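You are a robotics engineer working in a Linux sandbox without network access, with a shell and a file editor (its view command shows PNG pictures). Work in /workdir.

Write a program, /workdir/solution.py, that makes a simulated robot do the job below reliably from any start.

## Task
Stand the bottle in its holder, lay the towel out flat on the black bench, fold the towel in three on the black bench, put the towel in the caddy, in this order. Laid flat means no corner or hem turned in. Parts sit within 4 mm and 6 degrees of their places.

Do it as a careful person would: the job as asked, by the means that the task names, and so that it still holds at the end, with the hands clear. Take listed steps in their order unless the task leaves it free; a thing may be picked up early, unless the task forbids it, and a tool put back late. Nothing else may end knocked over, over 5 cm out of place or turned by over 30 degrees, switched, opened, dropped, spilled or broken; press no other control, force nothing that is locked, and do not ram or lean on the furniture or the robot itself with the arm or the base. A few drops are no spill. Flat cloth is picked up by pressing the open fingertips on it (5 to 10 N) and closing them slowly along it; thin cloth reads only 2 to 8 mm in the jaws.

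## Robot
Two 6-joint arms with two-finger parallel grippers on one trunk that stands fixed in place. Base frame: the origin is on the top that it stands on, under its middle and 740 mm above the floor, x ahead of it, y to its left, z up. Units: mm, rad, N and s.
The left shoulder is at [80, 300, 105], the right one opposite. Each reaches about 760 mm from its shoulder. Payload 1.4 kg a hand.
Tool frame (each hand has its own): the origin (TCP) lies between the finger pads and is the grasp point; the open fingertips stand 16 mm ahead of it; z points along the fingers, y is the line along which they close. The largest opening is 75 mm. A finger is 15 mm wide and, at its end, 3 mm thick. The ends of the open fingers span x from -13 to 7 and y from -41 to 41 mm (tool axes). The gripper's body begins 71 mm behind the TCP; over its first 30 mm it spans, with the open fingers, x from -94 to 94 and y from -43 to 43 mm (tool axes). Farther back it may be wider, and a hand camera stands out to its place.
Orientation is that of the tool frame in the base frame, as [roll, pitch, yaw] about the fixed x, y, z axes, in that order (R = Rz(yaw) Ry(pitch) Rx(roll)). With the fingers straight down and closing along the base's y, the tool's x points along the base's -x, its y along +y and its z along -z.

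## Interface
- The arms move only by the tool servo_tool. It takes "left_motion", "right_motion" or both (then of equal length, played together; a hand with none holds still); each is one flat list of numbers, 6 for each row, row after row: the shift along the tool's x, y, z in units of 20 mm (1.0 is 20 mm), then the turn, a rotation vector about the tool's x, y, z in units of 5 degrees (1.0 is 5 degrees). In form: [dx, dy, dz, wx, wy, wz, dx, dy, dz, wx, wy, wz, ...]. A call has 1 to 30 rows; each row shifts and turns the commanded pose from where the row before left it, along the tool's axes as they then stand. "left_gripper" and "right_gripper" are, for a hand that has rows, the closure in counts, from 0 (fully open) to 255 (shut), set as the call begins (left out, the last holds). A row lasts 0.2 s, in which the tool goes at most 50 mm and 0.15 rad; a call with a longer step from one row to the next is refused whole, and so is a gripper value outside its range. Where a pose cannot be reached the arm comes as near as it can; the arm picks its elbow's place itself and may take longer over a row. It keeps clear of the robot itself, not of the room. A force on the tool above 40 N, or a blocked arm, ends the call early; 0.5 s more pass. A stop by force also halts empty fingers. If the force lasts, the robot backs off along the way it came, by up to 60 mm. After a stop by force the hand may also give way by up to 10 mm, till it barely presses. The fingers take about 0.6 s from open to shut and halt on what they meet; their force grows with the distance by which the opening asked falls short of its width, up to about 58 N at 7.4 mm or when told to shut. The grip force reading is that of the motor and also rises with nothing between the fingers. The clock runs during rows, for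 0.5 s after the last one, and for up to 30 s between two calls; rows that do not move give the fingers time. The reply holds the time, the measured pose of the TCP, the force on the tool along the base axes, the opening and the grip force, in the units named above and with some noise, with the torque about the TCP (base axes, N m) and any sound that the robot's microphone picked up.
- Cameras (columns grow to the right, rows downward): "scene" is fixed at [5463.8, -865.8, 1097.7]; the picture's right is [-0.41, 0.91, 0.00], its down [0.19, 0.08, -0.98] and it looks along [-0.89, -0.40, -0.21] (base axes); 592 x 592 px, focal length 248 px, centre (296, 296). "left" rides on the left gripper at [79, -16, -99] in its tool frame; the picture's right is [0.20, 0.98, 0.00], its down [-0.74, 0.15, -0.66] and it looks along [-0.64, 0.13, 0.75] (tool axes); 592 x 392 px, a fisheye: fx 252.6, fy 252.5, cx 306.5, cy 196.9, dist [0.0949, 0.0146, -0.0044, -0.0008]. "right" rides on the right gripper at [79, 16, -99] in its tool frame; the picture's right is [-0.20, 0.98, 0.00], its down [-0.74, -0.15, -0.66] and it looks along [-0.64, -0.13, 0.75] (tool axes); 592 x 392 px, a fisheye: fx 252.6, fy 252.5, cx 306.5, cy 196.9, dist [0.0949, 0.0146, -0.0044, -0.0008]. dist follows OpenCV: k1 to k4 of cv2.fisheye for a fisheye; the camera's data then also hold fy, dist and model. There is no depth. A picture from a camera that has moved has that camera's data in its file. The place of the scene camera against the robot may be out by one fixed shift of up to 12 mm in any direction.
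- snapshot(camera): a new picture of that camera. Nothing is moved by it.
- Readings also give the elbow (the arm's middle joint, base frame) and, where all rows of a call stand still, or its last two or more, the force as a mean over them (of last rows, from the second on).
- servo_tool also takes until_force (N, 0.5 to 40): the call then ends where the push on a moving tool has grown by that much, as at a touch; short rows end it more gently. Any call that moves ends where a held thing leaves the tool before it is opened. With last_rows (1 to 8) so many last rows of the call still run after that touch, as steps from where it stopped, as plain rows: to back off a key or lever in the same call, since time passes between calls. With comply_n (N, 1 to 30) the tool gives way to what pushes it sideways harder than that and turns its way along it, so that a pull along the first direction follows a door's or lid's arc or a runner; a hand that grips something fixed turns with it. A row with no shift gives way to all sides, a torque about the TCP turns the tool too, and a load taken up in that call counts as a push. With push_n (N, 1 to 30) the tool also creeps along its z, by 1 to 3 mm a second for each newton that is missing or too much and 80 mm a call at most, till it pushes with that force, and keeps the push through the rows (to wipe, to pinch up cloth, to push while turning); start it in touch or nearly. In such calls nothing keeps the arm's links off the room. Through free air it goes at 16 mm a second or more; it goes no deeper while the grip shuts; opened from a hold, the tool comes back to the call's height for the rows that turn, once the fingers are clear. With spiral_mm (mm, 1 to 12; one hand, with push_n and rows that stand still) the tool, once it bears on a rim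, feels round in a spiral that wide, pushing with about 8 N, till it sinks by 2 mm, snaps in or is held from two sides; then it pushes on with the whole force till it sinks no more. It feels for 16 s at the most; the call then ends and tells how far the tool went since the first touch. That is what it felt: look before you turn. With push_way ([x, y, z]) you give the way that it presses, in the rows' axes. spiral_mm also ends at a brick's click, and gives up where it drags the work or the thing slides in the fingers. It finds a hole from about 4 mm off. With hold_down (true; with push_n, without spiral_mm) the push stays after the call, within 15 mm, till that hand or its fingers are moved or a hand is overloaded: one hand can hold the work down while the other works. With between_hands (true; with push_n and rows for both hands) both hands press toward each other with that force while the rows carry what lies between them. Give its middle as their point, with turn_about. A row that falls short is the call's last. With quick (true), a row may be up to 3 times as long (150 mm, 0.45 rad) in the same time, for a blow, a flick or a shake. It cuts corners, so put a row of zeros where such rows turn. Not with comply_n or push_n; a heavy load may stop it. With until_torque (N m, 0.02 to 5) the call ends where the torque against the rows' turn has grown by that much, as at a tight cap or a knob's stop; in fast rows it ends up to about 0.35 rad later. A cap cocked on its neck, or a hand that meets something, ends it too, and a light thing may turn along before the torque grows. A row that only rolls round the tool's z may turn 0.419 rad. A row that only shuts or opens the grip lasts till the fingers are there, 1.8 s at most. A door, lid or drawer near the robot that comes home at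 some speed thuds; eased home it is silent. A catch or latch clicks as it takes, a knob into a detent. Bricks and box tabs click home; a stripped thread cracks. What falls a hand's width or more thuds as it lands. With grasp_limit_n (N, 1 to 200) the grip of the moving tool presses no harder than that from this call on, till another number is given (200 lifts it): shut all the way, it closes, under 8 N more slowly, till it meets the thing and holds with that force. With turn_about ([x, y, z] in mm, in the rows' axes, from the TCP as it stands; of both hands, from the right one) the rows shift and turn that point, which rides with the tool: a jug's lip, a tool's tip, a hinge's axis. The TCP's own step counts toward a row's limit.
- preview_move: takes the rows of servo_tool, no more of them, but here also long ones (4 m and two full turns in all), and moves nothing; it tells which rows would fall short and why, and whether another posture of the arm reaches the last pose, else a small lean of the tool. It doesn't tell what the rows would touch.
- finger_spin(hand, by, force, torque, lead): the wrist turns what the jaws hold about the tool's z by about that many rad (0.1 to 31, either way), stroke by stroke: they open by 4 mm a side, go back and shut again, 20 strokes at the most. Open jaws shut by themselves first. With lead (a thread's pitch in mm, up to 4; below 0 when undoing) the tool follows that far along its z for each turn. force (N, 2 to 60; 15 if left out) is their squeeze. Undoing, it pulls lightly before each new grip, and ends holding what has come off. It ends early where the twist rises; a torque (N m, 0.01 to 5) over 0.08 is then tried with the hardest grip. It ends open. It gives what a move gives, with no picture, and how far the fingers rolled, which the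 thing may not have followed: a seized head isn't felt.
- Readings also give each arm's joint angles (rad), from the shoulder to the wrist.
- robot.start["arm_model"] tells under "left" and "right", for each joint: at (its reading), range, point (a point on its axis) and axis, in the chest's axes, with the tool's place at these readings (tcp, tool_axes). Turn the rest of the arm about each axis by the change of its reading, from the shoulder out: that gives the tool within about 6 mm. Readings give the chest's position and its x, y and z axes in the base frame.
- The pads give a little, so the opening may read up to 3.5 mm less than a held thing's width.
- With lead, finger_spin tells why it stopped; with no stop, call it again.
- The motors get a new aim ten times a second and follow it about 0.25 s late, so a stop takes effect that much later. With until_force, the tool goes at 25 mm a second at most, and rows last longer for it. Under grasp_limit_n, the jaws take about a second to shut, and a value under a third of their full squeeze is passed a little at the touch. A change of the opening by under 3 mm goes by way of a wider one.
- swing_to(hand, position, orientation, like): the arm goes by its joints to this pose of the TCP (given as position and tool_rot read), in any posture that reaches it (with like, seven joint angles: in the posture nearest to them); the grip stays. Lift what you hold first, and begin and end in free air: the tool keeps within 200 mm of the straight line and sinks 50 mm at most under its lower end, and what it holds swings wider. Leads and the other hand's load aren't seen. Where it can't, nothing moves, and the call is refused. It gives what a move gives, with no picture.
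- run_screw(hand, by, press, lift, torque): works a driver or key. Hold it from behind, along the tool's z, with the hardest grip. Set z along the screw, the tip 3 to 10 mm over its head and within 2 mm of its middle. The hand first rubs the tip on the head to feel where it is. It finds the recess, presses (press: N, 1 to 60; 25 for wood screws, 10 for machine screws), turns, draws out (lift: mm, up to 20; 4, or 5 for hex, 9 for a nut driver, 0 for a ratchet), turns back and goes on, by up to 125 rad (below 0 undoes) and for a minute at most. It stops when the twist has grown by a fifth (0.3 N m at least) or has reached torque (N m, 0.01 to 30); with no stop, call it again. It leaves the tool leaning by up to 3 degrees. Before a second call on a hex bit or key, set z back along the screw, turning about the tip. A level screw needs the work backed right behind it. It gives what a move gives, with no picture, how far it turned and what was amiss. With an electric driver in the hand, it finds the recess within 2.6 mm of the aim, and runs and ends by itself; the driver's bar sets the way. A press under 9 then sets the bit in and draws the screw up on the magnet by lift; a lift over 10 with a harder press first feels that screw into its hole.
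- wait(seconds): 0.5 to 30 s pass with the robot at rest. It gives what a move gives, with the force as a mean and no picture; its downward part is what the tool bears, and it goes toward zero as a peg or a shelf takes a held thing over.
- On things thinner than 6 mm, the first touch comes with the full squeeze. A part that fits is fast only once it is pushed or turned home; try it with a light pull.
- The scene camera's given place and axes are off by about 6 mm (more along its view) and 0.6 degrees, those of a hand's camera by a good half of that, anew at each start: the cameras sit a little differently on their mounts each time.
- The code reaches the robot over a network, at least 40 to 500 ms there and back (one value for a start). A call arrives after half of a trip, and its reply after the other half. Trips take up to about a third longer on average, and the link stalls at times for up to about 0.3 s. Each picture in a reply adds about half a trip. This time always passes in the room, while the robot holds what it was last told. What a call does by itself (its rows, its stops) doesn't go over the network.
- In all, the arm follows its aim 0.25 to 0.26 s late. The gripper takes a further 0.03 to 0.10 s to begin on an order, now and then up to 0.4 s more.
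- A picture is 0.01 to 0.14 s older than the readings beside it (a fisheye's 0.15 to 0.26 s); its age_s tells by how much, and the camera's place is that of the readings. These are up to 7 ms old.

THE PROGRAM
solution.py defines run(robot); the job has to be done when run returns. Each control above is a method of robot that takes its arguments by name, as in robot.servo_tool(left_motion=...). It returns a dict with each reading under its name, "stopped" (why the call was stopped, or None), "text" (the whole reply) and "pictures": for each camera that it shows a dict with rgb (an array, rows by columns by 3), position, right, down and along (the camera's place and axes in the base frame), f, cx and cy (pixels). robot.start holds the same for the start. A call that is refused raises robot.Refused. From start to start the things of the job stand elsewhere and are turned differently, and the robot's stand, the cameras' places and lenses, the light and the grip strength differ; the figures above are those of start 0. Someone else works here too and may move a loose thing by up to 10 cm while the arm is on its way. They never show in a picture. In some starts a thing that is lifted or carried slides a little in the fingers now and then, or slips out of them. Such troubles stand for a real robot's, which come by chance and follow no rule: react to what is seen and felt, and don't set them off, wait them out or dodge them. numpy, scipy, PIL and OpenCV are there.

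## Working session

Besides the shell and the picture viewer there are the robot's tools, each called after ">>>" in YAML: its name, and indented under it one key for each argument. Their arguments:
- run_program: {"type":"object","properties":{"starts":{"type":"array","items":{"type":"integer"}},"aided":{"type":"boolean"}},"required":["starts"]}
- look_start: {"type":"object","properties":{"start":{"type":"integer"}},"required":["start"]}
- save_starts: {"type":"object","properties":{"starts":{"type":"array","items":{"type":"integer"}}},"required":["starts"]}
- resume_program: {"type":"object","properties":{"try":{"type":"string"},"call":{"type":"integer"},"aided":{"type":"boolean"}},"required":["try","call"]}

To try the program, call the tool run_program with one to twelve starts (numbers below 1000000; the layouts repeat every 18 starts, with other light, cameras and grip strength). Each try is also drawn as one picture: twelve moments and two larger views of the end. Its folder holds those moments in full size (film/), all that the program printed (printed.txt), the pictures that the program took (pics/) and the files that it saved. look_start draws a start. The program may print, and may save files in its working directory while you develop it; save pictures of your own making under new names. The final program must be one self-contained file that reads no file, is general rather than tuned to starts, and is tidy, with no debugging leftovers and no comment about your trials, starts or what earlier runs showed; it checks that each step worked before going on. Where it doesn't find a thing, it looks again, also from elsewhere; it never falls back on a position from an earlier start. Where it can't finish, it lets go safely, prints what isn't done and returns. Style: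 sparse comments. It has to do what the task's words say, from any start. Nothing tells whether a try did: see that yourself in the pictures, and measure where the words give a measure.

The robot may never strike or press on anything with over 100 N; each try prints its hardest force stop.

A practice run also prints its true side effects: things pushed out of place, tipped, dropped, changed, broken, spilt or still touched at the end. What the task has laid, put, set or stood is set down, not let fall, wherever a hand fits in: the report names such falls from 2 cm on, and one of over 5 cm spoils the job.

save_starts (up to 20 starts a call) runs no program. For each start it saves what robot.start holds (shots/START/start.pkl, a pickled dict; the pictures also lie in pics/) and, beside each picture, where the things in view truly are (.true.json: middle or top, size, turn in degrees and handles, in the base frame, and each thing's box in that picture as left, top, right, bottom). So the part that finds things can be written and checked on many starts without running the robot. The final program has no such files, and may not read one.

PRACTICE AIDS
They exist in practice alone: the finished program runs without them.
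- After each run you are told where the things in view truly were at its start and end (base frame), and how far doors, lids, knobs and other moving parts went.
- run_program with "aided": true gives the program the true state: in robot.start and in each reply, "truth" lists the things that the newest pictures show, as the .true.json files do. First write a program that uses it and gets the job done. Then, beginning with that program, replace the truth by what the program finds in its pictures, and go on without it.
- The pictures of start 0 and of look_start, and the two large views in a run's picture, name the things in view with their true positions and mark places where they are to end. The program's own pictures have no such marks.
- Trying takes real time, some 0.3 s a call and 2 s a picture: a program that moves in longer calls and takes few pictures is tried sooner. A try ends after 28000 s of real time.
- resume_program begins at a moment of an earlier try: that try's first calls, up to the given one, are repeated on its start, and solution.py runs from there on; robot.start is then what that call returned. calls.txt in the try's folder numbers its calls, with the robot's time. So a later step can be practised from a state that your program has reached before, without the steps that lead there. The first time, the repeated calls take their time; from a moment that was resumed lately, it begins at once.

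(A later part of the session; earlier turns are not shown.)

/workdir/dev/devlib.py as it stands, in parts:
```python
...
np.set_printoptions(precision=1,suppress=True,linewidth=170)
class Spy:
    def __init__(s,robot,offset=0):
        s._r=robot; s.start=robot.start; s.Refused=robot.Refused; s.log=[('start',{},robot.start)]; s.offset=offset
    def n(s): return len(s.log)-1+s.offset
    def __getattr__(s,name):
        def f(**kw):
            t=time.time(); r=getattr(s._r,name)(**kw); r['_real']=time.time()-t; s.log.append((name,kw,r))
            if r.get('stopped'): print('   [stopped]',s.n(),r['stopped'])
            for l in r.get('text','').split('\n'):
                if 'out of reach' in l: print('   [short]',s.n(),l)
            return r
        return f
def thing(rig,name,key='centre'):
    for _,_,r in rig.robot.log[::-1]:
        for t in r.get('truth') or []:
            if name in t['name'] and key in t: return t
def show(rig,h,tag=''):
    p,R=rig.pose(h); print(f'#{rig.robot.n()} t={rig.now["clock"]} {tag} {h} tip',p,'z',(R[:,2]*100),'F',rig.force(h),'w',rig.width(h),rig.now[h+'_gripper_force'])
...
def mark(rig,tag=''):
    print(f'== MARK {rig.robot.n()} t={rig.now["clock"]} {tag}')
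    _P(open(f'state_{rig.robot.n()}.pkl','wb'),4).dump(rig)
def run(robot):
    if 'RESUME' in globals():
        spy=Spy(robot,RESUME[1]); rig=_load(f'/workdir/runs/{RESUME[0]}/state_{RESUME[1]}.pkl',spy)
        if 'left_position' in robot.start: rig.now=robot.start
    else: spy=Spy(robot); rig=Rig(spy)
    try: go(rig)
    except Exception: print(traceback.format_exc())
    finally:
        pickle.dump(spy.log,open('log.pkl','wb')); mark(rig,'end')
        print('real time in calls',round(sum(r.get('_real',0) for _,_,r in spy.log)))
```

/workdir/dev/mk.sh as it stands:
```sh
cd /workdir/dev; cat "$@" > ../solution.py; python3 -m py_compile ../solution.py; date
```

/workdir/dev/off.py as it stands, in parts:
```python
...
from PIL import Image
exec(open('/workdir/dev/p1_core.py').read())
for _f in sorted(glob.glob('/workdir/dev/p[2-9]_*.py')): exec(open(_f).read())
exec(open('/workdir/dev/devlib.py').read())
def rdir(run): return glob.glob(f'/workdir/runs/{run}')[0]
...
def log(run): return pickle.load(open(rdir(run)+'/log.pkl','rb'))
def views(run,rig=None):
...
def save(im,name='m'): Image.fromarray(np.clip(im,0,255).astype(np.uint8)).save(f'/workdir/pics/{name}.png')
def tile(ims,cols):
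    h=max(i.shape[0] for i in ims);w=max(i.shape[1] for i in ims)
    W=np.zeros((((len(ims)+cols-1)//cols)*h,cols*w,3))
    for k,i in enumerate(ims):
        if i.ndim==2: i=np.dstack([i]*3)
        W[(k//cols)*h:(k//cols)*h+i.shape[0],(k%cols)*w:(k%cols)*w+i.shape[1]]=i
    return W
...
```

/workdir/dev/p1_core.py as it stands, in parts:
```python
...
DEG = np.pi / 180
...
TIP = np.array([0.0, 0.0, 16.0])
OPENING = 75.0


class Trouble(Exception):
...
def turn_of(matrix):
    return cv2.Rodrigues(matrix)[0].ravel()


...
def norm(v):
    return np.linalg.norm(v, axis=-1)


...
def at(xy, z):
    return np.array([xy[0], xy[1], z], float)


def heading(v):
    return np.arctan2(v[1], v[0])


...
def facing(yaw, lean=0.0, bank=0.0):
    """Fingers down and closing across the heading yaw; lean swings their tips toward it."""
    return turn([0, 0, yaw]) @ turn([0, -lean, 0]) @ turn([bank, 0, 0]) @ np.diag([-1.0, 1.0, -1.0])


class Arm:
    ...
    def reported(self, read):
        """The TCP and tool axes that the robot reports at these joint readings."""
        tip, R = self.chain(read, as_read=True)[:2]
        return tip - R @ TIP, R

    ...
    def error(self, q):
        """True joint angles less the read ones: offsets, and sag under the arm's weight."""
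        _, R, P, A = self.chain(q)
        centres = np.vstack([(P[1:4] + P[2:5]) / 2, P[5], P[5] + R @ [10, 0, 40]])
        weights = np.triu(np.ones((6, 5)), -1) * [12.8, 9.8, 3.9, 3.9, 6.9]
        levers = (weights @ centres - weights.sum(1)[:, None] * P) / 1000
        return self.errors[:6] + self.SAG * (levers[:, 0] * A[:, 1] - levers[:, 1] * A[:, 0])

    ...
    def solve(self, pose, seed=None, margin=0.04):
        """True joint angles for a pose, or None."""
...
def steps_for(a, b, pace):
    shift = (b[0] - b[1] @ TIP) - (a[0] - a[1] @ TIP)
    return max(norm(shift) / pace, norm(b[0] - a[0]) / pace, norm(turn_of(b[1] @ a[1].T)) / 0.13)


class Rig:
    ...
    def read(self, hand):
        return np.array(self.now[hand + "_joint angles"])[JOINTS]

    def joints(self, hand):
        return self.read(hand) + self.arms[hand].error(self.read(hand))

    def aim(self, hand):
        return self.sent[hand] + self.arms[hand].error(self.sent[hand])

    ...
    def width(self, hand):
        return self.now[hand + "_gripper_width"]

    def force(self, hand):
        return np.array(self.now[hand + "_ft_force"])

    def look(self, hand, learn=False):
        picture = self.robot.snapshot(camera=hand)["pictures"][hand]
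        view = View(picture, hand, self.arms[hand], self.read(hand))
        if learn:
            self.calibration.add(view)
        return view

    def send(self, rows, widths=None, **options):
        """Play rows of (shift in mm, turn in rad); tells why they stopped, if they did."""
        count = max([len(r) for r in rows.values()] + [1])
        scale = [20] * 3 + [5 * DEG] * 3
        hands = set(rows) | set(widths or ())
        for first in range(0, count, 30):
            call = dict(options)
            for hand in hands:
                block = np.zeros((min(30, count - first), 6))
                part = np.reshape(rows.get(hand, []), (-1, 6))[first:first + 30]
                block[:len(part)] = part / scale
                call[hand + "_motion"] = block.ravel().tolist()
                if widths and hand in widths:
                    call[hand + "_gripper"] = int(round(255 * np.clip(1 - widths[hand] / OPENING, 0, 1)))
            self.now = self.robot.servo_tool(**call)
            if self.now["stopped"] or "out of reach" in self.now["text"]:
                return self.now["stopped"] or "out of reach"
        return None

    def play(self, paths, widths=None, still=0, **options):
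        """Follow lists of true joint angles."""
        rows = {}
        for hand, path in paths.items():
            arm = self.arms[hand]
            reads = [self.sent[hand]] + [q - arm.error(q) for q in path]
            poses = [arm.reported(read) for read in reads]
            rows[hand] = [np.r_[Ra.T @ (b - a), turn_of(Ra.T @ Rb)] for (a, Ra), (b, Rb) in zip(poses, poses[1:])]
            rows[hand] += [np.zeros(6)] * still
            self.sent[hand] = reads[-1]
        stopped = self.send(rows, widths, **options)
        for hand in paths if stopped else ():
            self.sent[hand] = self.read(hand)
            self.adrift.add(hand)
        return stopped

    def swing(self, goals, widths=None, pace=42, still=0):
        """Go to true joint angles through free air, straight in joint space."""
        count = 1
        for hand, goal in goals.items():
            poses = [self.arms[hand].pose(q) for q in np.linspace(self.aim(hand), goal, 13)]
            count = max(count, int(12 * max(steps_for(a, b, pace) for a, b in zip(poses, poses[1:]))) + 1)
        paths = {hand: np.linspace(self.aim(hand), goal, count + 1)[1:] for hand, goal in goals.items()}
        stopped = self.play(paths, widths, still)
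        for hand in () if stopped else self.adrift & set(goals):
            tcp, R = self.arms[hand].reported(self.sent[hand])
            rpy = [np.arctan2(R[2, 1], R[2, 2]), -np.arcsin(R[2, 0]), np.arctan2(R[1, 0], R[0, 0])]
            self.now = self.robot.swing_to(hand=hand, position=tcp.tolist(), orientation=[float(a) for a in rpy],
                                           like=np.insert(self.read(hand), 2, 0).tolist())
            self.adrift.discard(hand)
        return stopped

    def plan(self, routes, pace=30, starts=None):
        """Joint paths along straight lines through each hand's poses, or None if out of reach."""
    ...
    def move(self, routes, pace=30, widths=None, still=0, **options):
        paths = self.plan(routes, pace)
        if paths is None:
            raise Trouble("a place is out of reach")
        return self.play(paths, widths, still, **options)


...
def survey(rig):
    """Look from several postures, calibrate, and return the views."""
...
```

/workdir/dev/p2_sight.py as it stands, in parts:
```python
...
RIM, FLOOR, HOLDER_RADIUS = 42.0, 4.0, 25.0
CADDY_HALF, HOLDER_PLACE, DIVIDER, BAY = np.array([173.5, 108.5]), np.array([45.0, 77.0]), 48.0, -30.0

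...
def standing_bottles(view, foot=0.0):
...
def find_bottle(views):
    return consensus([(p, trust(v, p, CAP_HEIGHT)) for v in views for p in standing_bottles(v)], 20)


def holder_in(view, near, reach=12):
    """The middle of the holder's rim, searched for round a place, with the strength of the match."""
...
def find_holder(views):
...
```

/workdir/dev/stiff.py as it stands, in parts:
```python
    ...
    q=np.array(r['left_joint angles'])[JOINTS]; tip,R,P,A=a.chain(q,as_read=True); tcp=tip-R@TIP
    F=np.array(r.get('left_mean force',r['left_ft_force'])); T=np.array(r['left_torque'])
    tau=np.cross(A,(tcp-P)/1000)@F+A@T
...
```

```bash
cd /workdir/dev; sed -i 's/np.array(\[45.0, 77.0\]), 48.0/np.array([41.0, 82.0]), 48.0/' p2_sight.py
python3 - <<'E'
s=open('p1_core.py').read()
s=s.replace('''    def swing(self, goals, widths=None, pace=42, still=0):
        """Go to true joint angles through free air, straight in joint space."""
        count = 1
        for hand, goal in goals.items():
            poses = [self.arms[hand].pose(q) for q in np.linspace(self.aim(hand), goal, 13)]
            count = max(count, int(12 * max(steps_for(a, b, pace) for a, b in zip(poses, poses[1:]))) + 1)
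        paths = {hand: np.linspace(self.aim(hand), goal, count + 1)[1:] for hand, goal in goals.items()}
        stopped = self.play(paths, widths, still)
''','''    def clear(self, paths):
        """Whether the robot can follow these paths without coming too near itself."""
        rows = {}
        for hand, path in paths.items():
            picks = np.linspace(0, len(path) - 1, min(30, max(map(len, paths.values())))).round().astype(int)
            rows[hand + "_motion"] = (self.rows(hand, [path[k] for k in picks]) / ROW).ravel().tolist()
        text = self.robot.preview_move(**rows)["text"]
        print("PREVIEW", text[:300])
        return "short" not in text

    def arcs(self, goals, pace=42):
        count = 1
        for hand, goal in goals.items():
            poses = [self.arms[hand].pose(q) for q in np.linspace(self.aim(hand), goal, 13)]
            count = max(count, int(12 * max(steps_for(a, b, pace) for a, b in zip(poses, poses[1:]))) + 1)
        return {hand: list(np.linspace(self.aim(hand), goal, count + 1)[1:]) for hand, goal in goals.items()}

    def swing(self, goals, widths=None, pace=42, still=0):
        """Go to true joint angles through free air, straight in joint space."""
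        stopped = self.play(self.arcs(goals, pace), widths, still)
''')
s=s.replace('''    def play(self, paths, widths=None, still=0, **options):
        """Follow lists of true joint angles."""
        rows = {}
        for hand, path in paths.items():
            arm = self.arms[hand]
            reads = [self.sent[hand]] + [q - arm.error(q) for q in path]
            poses = [arm.reported(read) for read in reads]
            rows[hand] = [np.r_[Ra.T @ (b - a), turn_of(Ra.T @ Rb)] for (a, Ra), (b, Rb) in zip(poses, poses[1:])]
            rows[hand] += [np.zeros(6)] * still
            self.sent[hand] = reads[-1]
        stopped''','''    def rows(self, hand, path):
        arm = self.arms[hand]
        poses = [arm.reported(read) for read in [self.sent[hand]] + [q - arm.error(q) for q in path]]
        return np.array([np.r_[Ra.T @ (b - a), turn_of(Ra.T @ Rb)] for (a, Ra), (b, Rb) in zip(poses, poses[1:])])

    def play(self, paths, widths=None, still=0, **options):
        """Follow lists of true joint angles."""
        rows = {}
        for hand, path in paths.items():
            rows[hand] = np.vstack([self.rows(hand, path), np.zeros((still, 6))])
            self.sent[hand] = path[-1] - self.arms[hand].error(path[-1])
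        stopped''')
s=s.replace("        scale = [20] * 3 + [5 * DEG] * 3\n","").replace("part / scale","part / ROW")
s=s.replace("OPENING = 75.0\n","OPENING = 75.0\nROW = np.repeat([20.0, 5 * DEG], 3)\n")
open('p1_core.py','w').write(s)
s=open('devlib.py').read()
s=s.replace("r['_real']=time.time()-t;","r['_real']=time.time()-t; r['_sent']=dict(RIG[0].sent) if RIG else None;")
s=s.replace("class Spy:","RIG=[]\nclass Spy:")
s=s.replace("    try: go(rig)","    RIG.append(rig)\n    try: go(rig)")
s=s.replace("        if 'left_position' in robot.start: rig.now=robot.start\n","        if 'left_position' in robot.start: rig.now=robot.start\n")
open('devlib.py','w').write(s)
E
cat > t8.py <<'E'
def grip_pose(xy, z, yaw, lean):
    R = facing(yaw, lean)
    return at(xy, z) + R @ TIP, R
def backed(pose, distance):
    return pose[0] - pose[1][:, 2] * distance, pose[1]
def choose(rig,hand,place):
    arm=rig.arms[hand]
    for lean in (30,20):
        for off in (0,20,-20,40,-40,60,-60):
            pose=grip_pose(place,65,heading(place-arm.base)+off*DEG,lean*DEG)
            q=arm.solve(backed(pose,100))
            if q is None: continue
            down=rig.plan({hand:[pose]},starts={hand:q})
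            if down and rig.clear({hand:rig.arcs({hand:q})[hand]+down[hand]}): print('chose',hand,lean,off); return heading(place-arm.base)+off*DEG,lean*DEG
def err(rig,h,pose,tag):
    p,R=rig.pose(h); print(f'#{rig.robot.n()}',tag,'err',p-pose[0],'rot',turn_of(R@pose[1].T)/DEG,'joints',(rig.joints(h)-rig.aim(h))/DEG,'F',rig.force(h),'w',rig.width(h))
def settle(rig,h,pose,tol=1.5):
    goal=rig.arms[h].solve(pose,rig.aim(h))
    for k in range(3):
        if norm(rig.pose(h)[0]-pose[0])<tol: break
        rig.play({h:[rig.aim(h)+goal-rig.joints(h)]},still=1); err(rig,h,pose,'  settle')
def bt(rig):
    t=thing(rig,'bottle'); print('   truth',t['centre'],t['tilt'])
def go(rig):
    V=rig.views=survey(rig); mark(rig)
    b=find_bottle(V); H=find_holder(V); main='left' if H[1]>0 else 'right'; other='right' if H[1]>0 else 'left'
    for h in (main,other):
        g=choose(rig,h,b)
        if g: break
    yaw,lean=g; arm=rig.arms[h]
    rig.swing({h:arm.solve(backed(grip_pose(b,65,yaw,lean),100))},still=2)
    for back in (100,45):
        pose=backed(grip_pose(b,65,yaw,lean),back)
        if back<100: rig.move({h:[pose]},still=2)
        err(rig,h,pose,f'back {back}')
        v=rig.look(h); s=standing_bottles(v); print('seen',s,b)
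        if s: b=s[0]
    pose=grip_pose(b,65,yaw,lean)
    rig.move({h:[backed(pose,35),pose]},pace=15,still=1); err(rig,h,pose,'in'); settle(rig,h,pose)
    v=rig.look(h); print('seen',standing_bottles(v)); bt(rig)
    rig.send({h:[[0]*6]*6},{h:0},grasp_limit_n=30); show(rig,h,'shut'); v=rig.look(h); print('seen',standing_bottles(v)); bt(rig)
    rig.move({h:[grip_pose(b,135,yaw,lean)]},pace=20,still=1); v=rig.look(h); bt(rig); show(rig,h); mark(rig)
    if h==main:
        yaw=heading(H-arm.base); pose=grip_pose(H,65+42+18,yaw,lean)
        rig.swing({h:arm.solve(grip_pose(H,140,yaw,lean))},pace=30,still=1); v=rig.look(h); bt(rig); print('holder',holder_in(v,H),H)
        rig.move({h:[pose]},still=1); err(rig,h,pose,'over'); settle(rig,h,pose); v=rig.look(h); bt(rig); print('holder',holder_in(v,H),H)
E
sh mk.sh p1_core.py p2_sight.py devlib.py t8.py
```

```text
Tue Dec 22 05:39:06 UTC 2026
```

>>> run_program:
  starts: [0,1,2,4,7,8]
  aided: true

```text
start 0: the program ran to its end; ended at 60 s after 38 calls; force stops 0; side effects: care bottle is still touched; picture: runs/030_start0/film.png
truly, at the start (base frame, mm): towel middle [386.0, -12.0, 12.0], its own corners [[404.0, -58.0, 2.0], [459.0, -6.0, 1.0], [274.0, 15.0, 1.0], [295.0, -132.0, 1.0]], 36% lying open; black bench top [175.0, 300.0, 0.0], turned 90.0 degrees; caddy top [315.0, 600.0, 4.0], turned 90.0 degrees; caddy middle [315.0, 630.0, 21.0], turned 90.0 degrees
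truly, at the end (base frame, mm): lens cleaner bottle middle [356.0, 713.0, 119.0], turned -123.0 degrees; towel middle [386.0, -12.0, 12.0], its own corners [[404.0, -58.0, 2.0], [459.0, -6.0, 1.0], [274.0, 15.0, 1.0], [295.0, -132.0, 1.0]], 36% lying open; black bench top [175.0, 300.0, 0.0], turned 90.0 degrees; caddy top [315.0, 600.0, 4.0], turned 90.0 degrees; caddy middle [315.0, 630.0, 21.0], turned 90.0 degrees
== MARK 19 t=30.0 
PREVIEW every row is in reach
chose left 30 0
#21 back 100 err [ 0.8  0.  -0.4] rot [0.1 0.2 0.1] joints [-0.3  0.2 -0.1  0.1 -0.2 -0.1] F [ 0.5 -1.9  1.9] w 74.9
seen [] [142.6 -25.1]
#23 back 45 err [ 0.1 -0.2  4.3] rot [-0.5 -0.   0.1] joints [-0.1 -0.5 -0.3  0.4 -0.1  0.1] F [ 0.3 -0.1  1.8] w 74.9
seen [] [142.6 -25.1]
#25 in err [0.5 0.  3.8] rot [-0.6 -0.1  0.2] joints [-0.1 -0.7 -0.   0.2 -0.1  0.1] F [-0.8  0.1  1.3] w 74.9
#26   settle err [-0.4  0.1 -0.6] rot [ 0.2 -0.1 -0.1] joints [-0.  -0.6 -0.1  0.2  0.   0. ] F [0.3 0.5 0.2] w 74.9
seen []
   truth [144.0, -23.0, 53.0] 0
#28 t=45.7 shut left tip [144.4 -32.8  49.4] z [ 12.3 -48.  -86.9] F [-0.6  1.9  0.3] w 41.2 27.6
seen []
   truth [142.0, -24.0, 53.0] 0
   truth [141.0, -21.0, 115.0] 1
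#31 t=47.4  left tip [144.3 -29.3 111.8] z [ 11.9 -46.3 -87.8] F [-0.1 -0.3 -3.4] w 41.2 27.5
== MARK 31 t=47.4 
   truth [354.0, 712.0, 133.0] 0
holder (array([363.9, 702.8]), 0.44308993220329285) [368.9 707.3]
#35 over err [-3.9 -1.1 -9. ] rot [-1.3  1.2  0. ] joints [-0.3  1.  -0.2  0.9  0.  -0.3] F [3.8 4.5 0.7] w 41.2
#36   settle err [-1.3  0.7 -3.5] rot [-0.4  0.4 -0. ] joints [-0.4  1.6 -0.4  1.2  0.1 -0.4] F [ 2.9  4.6 -0.1] w 41.2
#37   settle err [-0.6  0.   0.1] rot [ 0.1 -0.1 -0. ] joints [-0.5  1.3  0.1  0.8 -0.  -0.5] F [3.6 4.8 0.9] w 41.2
   truth [356.0, 713.0, 119.0] 1
holder (array([363.9, 700.8]), 0.3617272675037384) [368.9 707.3]
== MARK 38 t=59.9 end
real time in calls 109

start 1: the program ran to its end; ended at 61 s after 38 calls; force stops 0; side effects: care bottle is still touched; picture: runs/030_start1/film.png
truly, at the start (base frame, mm): lens cleaner bottle middle [81.0, -135.0, 53.0], turned 73.0 degrees; towel middle [292.0, -38.0, 18.0], its own corners [[319.0, -73.0, 4.0], [369.0, -13.0, 1.0], [189.0, 4.0, 1.0], [198.0, -153.0, 1.0]], 30% lying open; caddy top [265.0, 500.0, 4.0], turned 90.0 degrees; caddy middle [265.0, 530.0, 21.0], turned 90.0 degrees
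truly, at the end (base frame, mm): lens cleaner bottle middle [305.0, 611.0, 118.0], turned -148.0 degrees; towel middle [292.0, -38.0, 18.0], its own corners [[319.0, -73.0, 4.0], [369.0, -13.0, 1.0], [189.0, 4.0, 1.0], [198.0, -153.0, 1.0]], 30% lying open; black bench top [125.0, 200.0, 0.0], turned 90.0 degrees; caddy top [265.0, 500.0, 4.0], turned 90.0 degrees; caddy middle [265.0, 530.0, 21.0], turned 90.0 degrees
== MARK 19 t=31.0 
PREVIEW every row is in reach
chose left 30 0
#21 back 100 err [-1.3  0.6  4.1] rot [-0.2 -0.1  0. ] joints [ 0.3 -0.3 -0.6  0.6  0.2  0.2] F [0.6 3.2 0.2] w 75.2
seen [] [  74.4 -135.2]
#23 back 45 err [-0.4  0.3  6.2] rot [-0.3 -0.1  0.2] joints [ 0.1 -0.5 -0.8  0.9  0.2  0.2] F [0.7 1.  1.5] w 75.2
seen [] [  74.4 -135.2]
#25 in err [1.  0.9 5.2] rot [-0.2 -0.1  0.3] joints [-0.1 -0.6 -0.3  0.7  0.2  0.2] F [ 0.4 -4.4  1.9] w 75.2
#26   settle err [-0.   1.  -0.2] rot [ 0.  -0.1 -0. ] joints [-0.1 -0.8 -0.1  0.6  0.2  0.1] F [0.1 0.3 1. ] w 75.2
seen []
   truth [81.0, -135.0, 53.0] 0
#28 t=47.1 shut left tip [  74.4 -144.    49.2] z [  1.7 -50.2 -86.5] F [0.9 1.9 1.2] w 40.7 26.7
seen []
   truth [78.0, -135.0, 53.0] 0
   truth [78.0, -131.0, 112.0] 2
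#31 t=48.9  left tip [  75.5 -140.4  108.6] z [  1.6 -47.  -88.2] F [ 0.7 -1.7 -3.3] w 40.7 26.4
== MARK 31 t=48.9 
   truth [304.0, 609.0, 126.0] 2
holder (array([290.5, 609.8]), 0.2822989821434021) [293.5 615.3]
#35 over err [-1.2 -2.7 -6.7] rot [-1.2  1.  -0.2] joints [ 0.1  0.9 -0.1  0.8  0.  -0.1] F [3.5 3.5 1.4] w 40.7
#36   settle err [-0.2 -1.5 -1.4] rot [-0.3  0.2 -0. ] joints [ 0.2  1.  -0.1  1.   0.1 -0.1] F [ 2.3  2.  -0.6] w 40.7
#37   settle err [-0.2  0.5  1.1] rot [ 0.2 -0.3  0. ] joints [ 0.1  0.7  0.1  0.7 -0.1 -0.1] F [3.4 3.  0.2] w 40.7
   truth [305.0, 611.0, 118.0] 0
holder (array([290. , 609.3]), 0.26644036173820496) [293.5 615.3]
== MARK 38 t=61.1 end
real time in calls 97

start 2: the program ran to its end; ended at 61 s after 39 calls; force stops 0; side effects: care bottle is still touched; picture: runs/030_start2/film.png
truly, at the start (base frame, mm): lens cleaner bottle middle [423.0, 70.0, 53.0], turned 75.0 degrees; towel middle [119.0, -116.0, 14.0], its own corners [[84.0, -51.0, 1.0], [49.0, -119.0, 1.0], [236.0, -140.0, 1.0], [206.0, -3.0, 1.0]], 35% lying open; black bench top [275.0, -300.0, 0.0], turned -90.0 degrees; caddy top [135.0, -600.0, 4.0], turned -90.0 degrees; caddy middle [135.0, -630.0, 21.0], turned -90.0 degrees
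truly, at the end (base frame, mm): lens cleaner bottle middle [92.0, -708.0, 112.0], turned -58.0 degrees; towel middle [119.0, -116.0, 14.0], its own corners [[84.0, -51.0, 1.0], [49.0, -119.0, 1.0], [236.0, -140.0, 1.0], [206.0, -3.0, 1.0]], 35% lying open; black bench top [275.0, -300.0, 0.0], turned -90.0 degrees; caddy top [135.0, -600.0, 4.0], turned -90.0 degrees; caddy middle [135.0, -630.0, 21.0], turned -90.0 degrees
== MARK 19 t=30.6 
PREVIEW every row is in reach
chose right 30 0
#21 back 100 err [-0.1 -2.4  2.9] rot [-0.3  0.   0. ] joints [-0.1 -0.1 -0.7  0.9  0.1 -0.2] F [-4.2 -3.9 -2.5] w 74.9
seen [] [426.6  60.3]
#23 back 45 err [1.8 0.3 7.2] rot [ 0.2 -0.4  0.1] joints [-0.1 -0.1 -1.4  0.9  0.  -0.2] F [ 0.4 -0.3  1.3] w 74.9
seen [] [426.6  60.3]
#25 in err [-0.7 -3.8  1. ] rot [-0.4  0.2 -0. ] joints [-0.2 -0.4  0.2  0.6  0.1 -0.3] F [-1.2 -0.4 -0.4] w 74.9
#26   settle err [-0.5 -0.4  0.9] rot [-0.  -0.1  0. ] joints [-0.2 -0.6  0.4  0.5  0.2 -0.3] F [-2.9 -2.9 -0.5] w 74.9
seen []
   truth [423.0, 70.0, 53.0] 0
#28 t=45.8 shut right tip [431.5  67.6  53. ] z [ 35.8  35.7 -86.3] F [-0.7 -1.6  0.2] w 40.4 26.9
seen []
   truth [424.0, 68.0, 53.0] 0
   truth [421.0, 65.0, 119.0] 1
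#31 t=47.5  right tip [430.   64.9 118.5] z [ 34.9  34.8 -87. ] F [-4.1 -4.7 -4.9] w 40.4 26.4
== MARK 31 t=47.5 
   truth [89.0, -707.0, 116.0] 2
holder (array([  73.2, -729.4]), 0.2810472846031189) [  77.2 -717.4]
#35 over err [-2.3  1.8 -8.1] rot [ 1.3  0.2 -0. ] joints [-0.3  0.9  0.2  0.2 -0.  -0.3] F [-0.3 -4.6  1.6] w 40.4
#36   settle err [-0.1  2.4 -3.8] rot [0.8 0.  0. ] joints [-0.3  1.2  0.4  0.5 -0.  -0.3] F [-0.1 -2.1 -1.2] w 40.4
#37   settle err [ 0.7  1.2 -0.6] rot [0.3 0.  0.1] joints [-0.2  1.2  0.4  0.7 -0.  -0.3] F [-0.8 -2.1 -2. ] w 40.4
#38   settle err [0.7 1.  1.1] rot [-0.   0.   0.1] joints [-0.1  1.   0.5  0.9 -0.  -0.3] F [-0.6 -2.2 -1.5] w 40.4
   truth [92.0, -708.0, 111.0] 0
holder (array([  76.2, -727.9]), 0.29027825593948364) [  77.2 -717.4]
== MARK 39 t=61.0 end
real time in calls 103

start 4: the program ran to its end; ended at 76 s after 39 calls; force stops 0; side effects: care bottle is still touched; picture: runs/030_start4/film.png
truly, at the start (base frame, mm): lens cleaner bottle middle [220.0, -204.0, 53.0], turned -42.0 degrees; towel middle [311.0, 50.0, 12.0], its own corners [[397.0, -31.0, 1.0], [381.0, 57.0, 1.0], [199.0, 90.0, 1.0], [199.0, -56.0, 1.0]], 40% lying open; black bench top [175.0, 250.0, 0.0], turned 90.0 degrees; caddy top [315.0, 550.0, 4.0], turned 90.0 degrees; caddy middle [315.0, 580.0, 21.0], turned 90.0 degrees
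truly, at the end (base frame, mm): lens cleaner bottle middle [353.0, 657.0, 104.0], turned 77.0 degrees; towel middle [311.0, 50.0, 12.0], its own corners [[397.0, -31.0, 1.0], [381.0, 57.0, 1.0], [199.0, 90.0, 1.0], [199.0, -56.0, 1.0]], 40% lying open; black bench top [175.0, 250.0, 0.0], turned 90.0 degrees; caddy top [315.0, 550.0, 4.0], turned 90.0 degrees; caddy middle [315.0, 580.0, 21.0], turned 90.0 degrees
== MARK 19 t=37.8 
PREVIEW every row is in reach
chose left 30 0
#21 back 100 err [-1.5  5.2  1.5] rot [ 0.3  0.1 -0. ] joints [-0.  -1.   1.1  0.2 -0.  -0.1] F [-1.5  5.  -2.9] w 74.9
seen [] [ 221.7 -207.3]
#23 back 45 err [-0.3  1.9  6.2] rot [-0.4 -0.1  0.1] joints [-0.  -1.   0.3  0.2 -0.   0. ] F [ 0.7 -0.9  1.9] w 74.9
seen [] [ 221.7 -207.3]
#25 in err [-0.8  4.1  2.2] rot [0.3 0.1 0.1] joints [-0.1 -0.9  0.9  0.3 -0.   0. ] F [-1.7  6.2 -1. ] w 74.9
#26   settle err [ 0.6 -0.5  1.1] rot [-0.1  0.   0.1] joints [-0.1 -0.7  0.4  0.6 -0.1  0. ] F [-2.3  6.2 -0.2] w 74.9
seen []
   truth [220.0, -204.0, 53.0] 0
#28 t=57.4 shut left tip [ 225.1 -218.2   53.3] z [ 15.7 -48.4 -86.1] F [-1.7  3.4  0.3] w 40.6 26.1
seen []
   truth [217.0, -205.0, 53.0] 0
   [short] 30 left hand out of reach, approached as far as the arm can: row 2 (row 2: the arm would meet the other arm; short by 3.0 mm and 0.0 rad)
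   truth [215.0, -199.0, 79.0] 1
#31 t=59.2  left tip [ 224.4 -212.9   78.7] z [ 15.2 -46.8 -87. ] F [-3.  10.1 -5.1] w 40.6 26.0
== MARK 31 t=59.2 
   truth [352.0, 654.0, 105.0] 0
holder (array([355.9, 658.3]), 0.3823026120662689) [360.4 661.3]
#36 over err [-0.8 -3.8 -8.8] rot [-1.5  1.   0. ] joints [ 0.2  1.  -0.   0.8 -0.1  0.3] F [4.5 4.8 1.5] w 40.6
#37   settle err [-0.5 -0.9 -1.6] rot [-0.3  0.1  0. ] joints [ 0.2  1.   0.2  0.9 -0.1  0.3] F [ 3.5  3.7 -0.2] w 40.6
#38   settle err [-0.3 -0.1 -0.4] rot [ 0.1 -0.1  0.1] joints [ 0.2  0.8  0.6  0.5 -0.1  0.4] F [ 4.2  3.9 -0.3] w 40.6
   truth [353.0, 657.0, 104.0] 2
holder (array([360.9, 666.3]), 0.3233112692832947) [360.4 661.3]
== MARK 39 t=75.8 end
real time in calls 117

start 7: the program ran to its end; ended at 68 s after 39 calls; force stops 0; side effects: care bottle is still touched; picture: runs/030_start7/film.png
truly, at the start (base frame, mm): towel middle [239.0, -34.0, 13.0], its own corners [[261.0, -75.0, 6.0], [328.0, -27.0, 1.0], [154.0, 84.0, 3.0], [114.0, -118.0, 1.0]], 34% lying open; black bench top [75.0, 250.0, 0.0], turned 90.0 degrees; caddy top [215.0, 550.0, 4.0], turned 90.0 degrees; caddy middle [215.0, 580.0, 21.0], turned 90.0 degrees
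truly, at the end (base frame, mm): lens cleaner bottle middle [253.0, 664.0, 116.0], turned -77.0 degrees; towel middle [239.0, -34.0, 13.0], its own corners [[261.0, -75.0, 6.0], [328.0, -27.0, 1.0], [154.0, 84.0, 3.0], [114.0, -118.0, 1.0]], 34% lying open; black bench top [75.0, 250.0, 0.0], turned 90.0 degrees; caddy top [215.0, 550.0, 4.0], turned 90.0 degrees; caddy middle [215.0, 580.0, 21.0], turned 90.0 degrees
== MARK 19 t=33.8 
PREVIEW every row is in reach
chose left 30 0
#21 back 100 err [1.1 2.8 2.3] rot [-0.3  0.1  0.1] joints [-0.3 -0.8  0.3  0.2 -0.2 -0.1] F [-0.4 -0.3  1.8] w 74.9
seen [] [ 50.2 -84.9]
#23 back 45 err [1.  1.3 3.6] rot [-0.4 -0.   0.1] joints [-0.2 -0.7  0.1  0.2 -0.  -0. ] F [-1.1 -0.2  1.8] w 74.9
seen [] [ 50.2 -84.9]
#25 in err [0.6 0.9 5.5] rot [-0.3  0.1  0.2] joints [-0.1 -0.8 -0.3  0.7 -0.   0.1] F [0.6 0.5 0.8] w 74.9
#26   settle err [ 0.7  0.3 -1.9] rot [-0.1  0.1  0.2] joints [-0.2 -0.8  0.2  0.1 -0.1  0.1] F [-0.2 -0.2  1.8] w 74.9
#27   settle err [ 0.   0.4 -1.9] rot [ 0.  0. -0.] joints [-0.2 -0.8  0.6 -0.3 -0.1  0.1] F [ 1.4  2.8 -0.8] w 74.9
#28   settle err [ 0.1  1.7 -2.8] rot [ 0.4 -0.  -0. ] joints [-0.3 -0.6  0.9 -0.4 -0.1  0. ] F [ 0.2  4.6 -1.3] w 74.9
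seen []
   truth [58.0, -85.0, 53.0] 0
#30 t=53.6 shut left tip [ 49.6 -92.1  49.4] z [ -0.9 -49.4 -87. ] F [-0.1  0.7  0.3] w 40.9 26.9
seen []
   truth [54.0, -85.0, 53.0] 0
   truth [54.0, -82.0, 115.0] 1
#33 t=55.7  left tip [ 50.5 -88.7 111.7] z [ -0.9 -47.4 -88.1] F [ 1.  -0.5 -2.7] w 40.8 27.2
== MARK 33 t=55.7 
   truth [251.0, 659.0, 130.0] 1
holder (array([252.9, 657.9]), 0.29985490441322327) [251.9 663.4]
#37 over err [-2.7 -1.5  2.2] rot [-0.3  0.   0. ] joints [-0.3 -0.3 -0.3  0.8 -0.2 -0.2] F [ 0.9 -0.3  1.2] w 40.8
#38   settle err [ 0.1 -0.5 -1. ] rot [-0.1  0.1 -0.3] joints [-0.3 -0.2 -0.2  0.9 -0.3 -0.4] F [-0.7  1.1  1. ] w 40.8
   truth [253.0, 664.0, 116.0] 1
holder (array([253.9, 657.4]), 0.25682532787323) [251.9 663.4]
== MARK 39 t=67.8 end
real time in calls 106

start 8: the program ran to its end; ended at 74 s after 40 calls; force stops 0; side effects: care bottle is still touched; picture: runs/030_start8/film.png
truly, at the start (base frame, mm): towel middle [210.0, 61.0, 14.0], its own corners [[244.0, 12.0, 9.0], [291.0, 69.0, 1.0], [102.0, 110.0, 1.0], [118.0, -50.0, 1.0]], 35% lying open; black bench top [125.0, 300.0, 0.0], turned 90.0 degrees; caddy top [265.0, 600.0, 4.0], turned 90.0 degrees; caddy middle [265.0, 630.0, 21.0], turned 90.0 degrees
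truly, at the end (base frame, mm): lens cleaner bottle middle [307.0, 723.0, 109.0], turned 174.0 degrees; towel middle [210.0, 61.0, 14.0], its own corners [[244.0, 12.0, 9.0], [291.0, 69.0, 1.0], [102.0, 110.0, 1.0], [118.0, -50.0, 1.0]], 35% lying open; black bench top [125.0, 300.0, 0.0], turned 90.0 degrees; caddy top [91.0, 644.0, 4.0], turned 93.0 degrees; caddy middle [90.0, 674.0, 21.0], turned 93.0 degrees
== MARK 19 t=35.2 
PREVIEW every row is in reach
chose left 30 0
#21 back 100 err [-1.2  2.6  6.4] rot [-0.7  0.2  0. ] joints [ 0.2 -1.1  0.1  0.3 -0.   0.2] F [-0.3 -0.9  2.6] w 74.6
seen [] [  20.9 -135.2]
#23 back 45 err [-1.3  1.2  5.6] rot [-0.5  0.1  0.1] joints [ 0.2 -0.8 -0.   0.4  0.1  0.3] F [-0.4  0.4  2. ] w 74.6
seen [] [  20.9 -135.2]
#25 in err [ 7.8 16.4  9.1] rot [ 2.5 -1.8 -1.6] joints [-0.4 -1.8 -0.5  5.   0.5 -2.5] F [3.  2.9 6.7] w 74.6
   [short] 26 left hand out of reach, approached as far as the arm can: row 1 (row 1: the arm would meet the robot's body; short by 19.0 mm and 0.07 rad)
#26   settle err [ 7.8 16.4  9.1] rot [ 2.5 -1.8 -1.6] joints [0. 0. 0. 0. 0. 0.] F [2.5 2.3 6.4] w 74.6
   [short] 27 left hand out of reach, approached as far as the arm can: row 1 (row 1: the arm would meet the robot's body; short by 20.0 mm and 0.07 rad)
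#27   settle err [ 7.8 16.4  9.1] rot [ 2.5 -1.8 -1.6] joints [0. 0. 0. 0. 0. 0.] F [2.7 2.6 6.3] w 74.6
   [short] 28 left hand out of reach, approached as far as the arm can: row 1 (row 1: the arm would meet the robot's body; short by 19.0 mm and 0.07 rad)
#28   settle err [ 7.8 15.9  9.2] rot [ 2.4 -1.8 -1.6] joints [0. 0. 0. 0. 0. 0.] F [4.  2.  5.4] w 74.6
seen []
   truth [26.0, -133.0, 53.0] 0
#30 t=56.0 shut left tip [  30.8 -132.9   58.1] z [ -2.4 -47.4 -88. ] F [2.8 4.3 4.2] w 40.9 31.4
seen []
   truth [30.0, -135.0, 53.0] 0
   truth [17.0, -155.0, 104.0] 4
#33 t=58.2  left tip [  18.  -151.2  108.6] z [ -4.8 -52.3 -85.1] F [ 1.4  3.1 -2.2] w 40.9 31.0
== MARK 33 t=58.2 
   truth [305.0, 721.0, 122.0] 3
holder (array([326.4, 719.1]), 0.00022248461027629673) [314.4 707.1]
#38 over err [-1.9 -2.2 -0.6] rot [-0.6  0.4 -0.3] joints [-0.1  0.1 -0.2  0.9 -0.2 -0.4] F [-3.7 -4.1 -2.5] w 40.9
#39   settle err [-0.7 -0.9 -0.1] rot [-0.4  0.   0. ] joints [-0.2  0.2 -0.4  1.3 -0.3 -0.4] F [ 0.  -1.2  0.1] w 40.9
   truth [307.0, 723.0, 109.0] 3
holder (array([326.4, 719.1]), 0.00014585847384296358) [314.4 707.1]
== MARK 40 t=73.3 end
real time in calls 120
```

View /workdir/runs/030_start8/film.png

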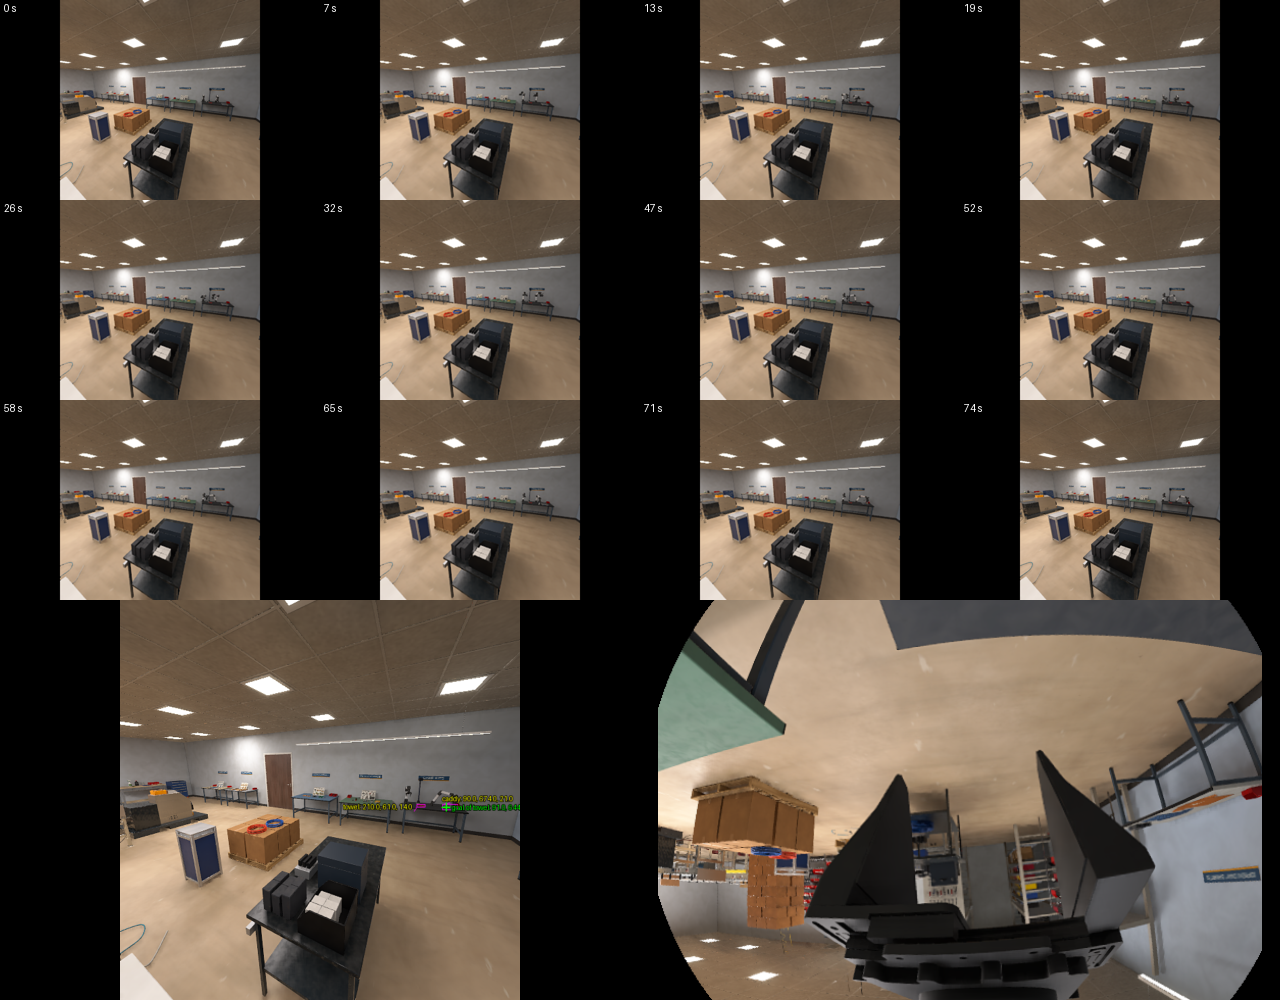

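```bash
cd /workdir/dev; cat > s1.py <<'E'
from off import *
ims=[]
for s in (0,7):
    V=views(f'030_start{s}')[10:]
    ims+=[V[k].rgb for k in (0,1,2,3,5,6)]
save(tile(ims,3))
L=log('030_start8')
for i,(n,k,r) in enumerate(L):
    for t in r.get('truth') or []:
        if t['name']=='caddy' and 'centre' in t: print(i,n,t['centre'])
    if i>32 and 'left_position' in r: print(i,n,r['left_position'],r['left_ft_force'],r['text'][:150].replace('\n',' '))
E
python3 s1.py
```

```text
0 start [265.0, 630.0, 21.0]
16 servo_tool [265.0, 630.0, 21.0]
17 snapshot [265.0, 630.0, 21.0]
18 snapshot [265.0, 630.0, 21.0]
34 servo_tool [265.0, 630.0, 21.0]
34 servo_tool [485.0, 380.8, 92.5] [-4.7, -0.3, -1.3] clock: 65.5 left_position: [485.0, 380.8, 92.5] left_tool_rot: [3.121, 0.452, -3.002] left_ft_force: [-4.7, -0.3, -1.3] left_torque: [-0.03, 0.04, 0.0
35 servo_tool [90.0, 674.0, 21.0]
35 servo_tool [275.4, 692.5, 84.7] [-0.5, -0.6, -1.0] clock: 69.3 left_position: [275.4, 692.5, 84.7] left_tool_rot: [3.102, 0.449, -2.173] left_ft_force: [-0.5, -0.6, -1.0] left_torque: [-0.04, 0.0, -0.0
36 swing_to [90.0, 674.0, 21.0]
36 swing_to [300.6, 701.5, 137.1] [-5.0, -6.1, -4.5] clock: 70.5 left_position: [300.6, 701.5, 137.1] left_tool_rot: [3.076, 0.489, -2.206] left_ft_force: [-5.0, -6.1, -4.5] left_torque: [0.05, -0.03, -0
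37 snapshot [90.0, 674.0, 21.0]
38 servo_tool [90.0, 674.0, 21.0]
38 servo_tool [301.5, 702.3, 123.4] [-3.7, -4.1, -2.5] clock: 72.1 left_position: [301.5, 702.3, 123.4] left_tool_rot: [3.075, 0.487, -2.205] left_ft_force: [-3.7, -4.1, -2.5] left_torque: [-0.06, -0.02, -
39 servo_tool [90.0, 674.0, 21.0]
39 servo_tool [302.6, 703.9, 123.5] [0.0, -1.2, 0.1] clock: 73.3 left_position: [302.6, 703.9, 123.5] left_tool_rot: [3.079, 0.494, -2.197] left_ft_force: [0.0, -1.2, 0.1] left_torque: [-0.08, 0.03, -0.0
40 snapshot [90.0, 674.0, 21.0]
```

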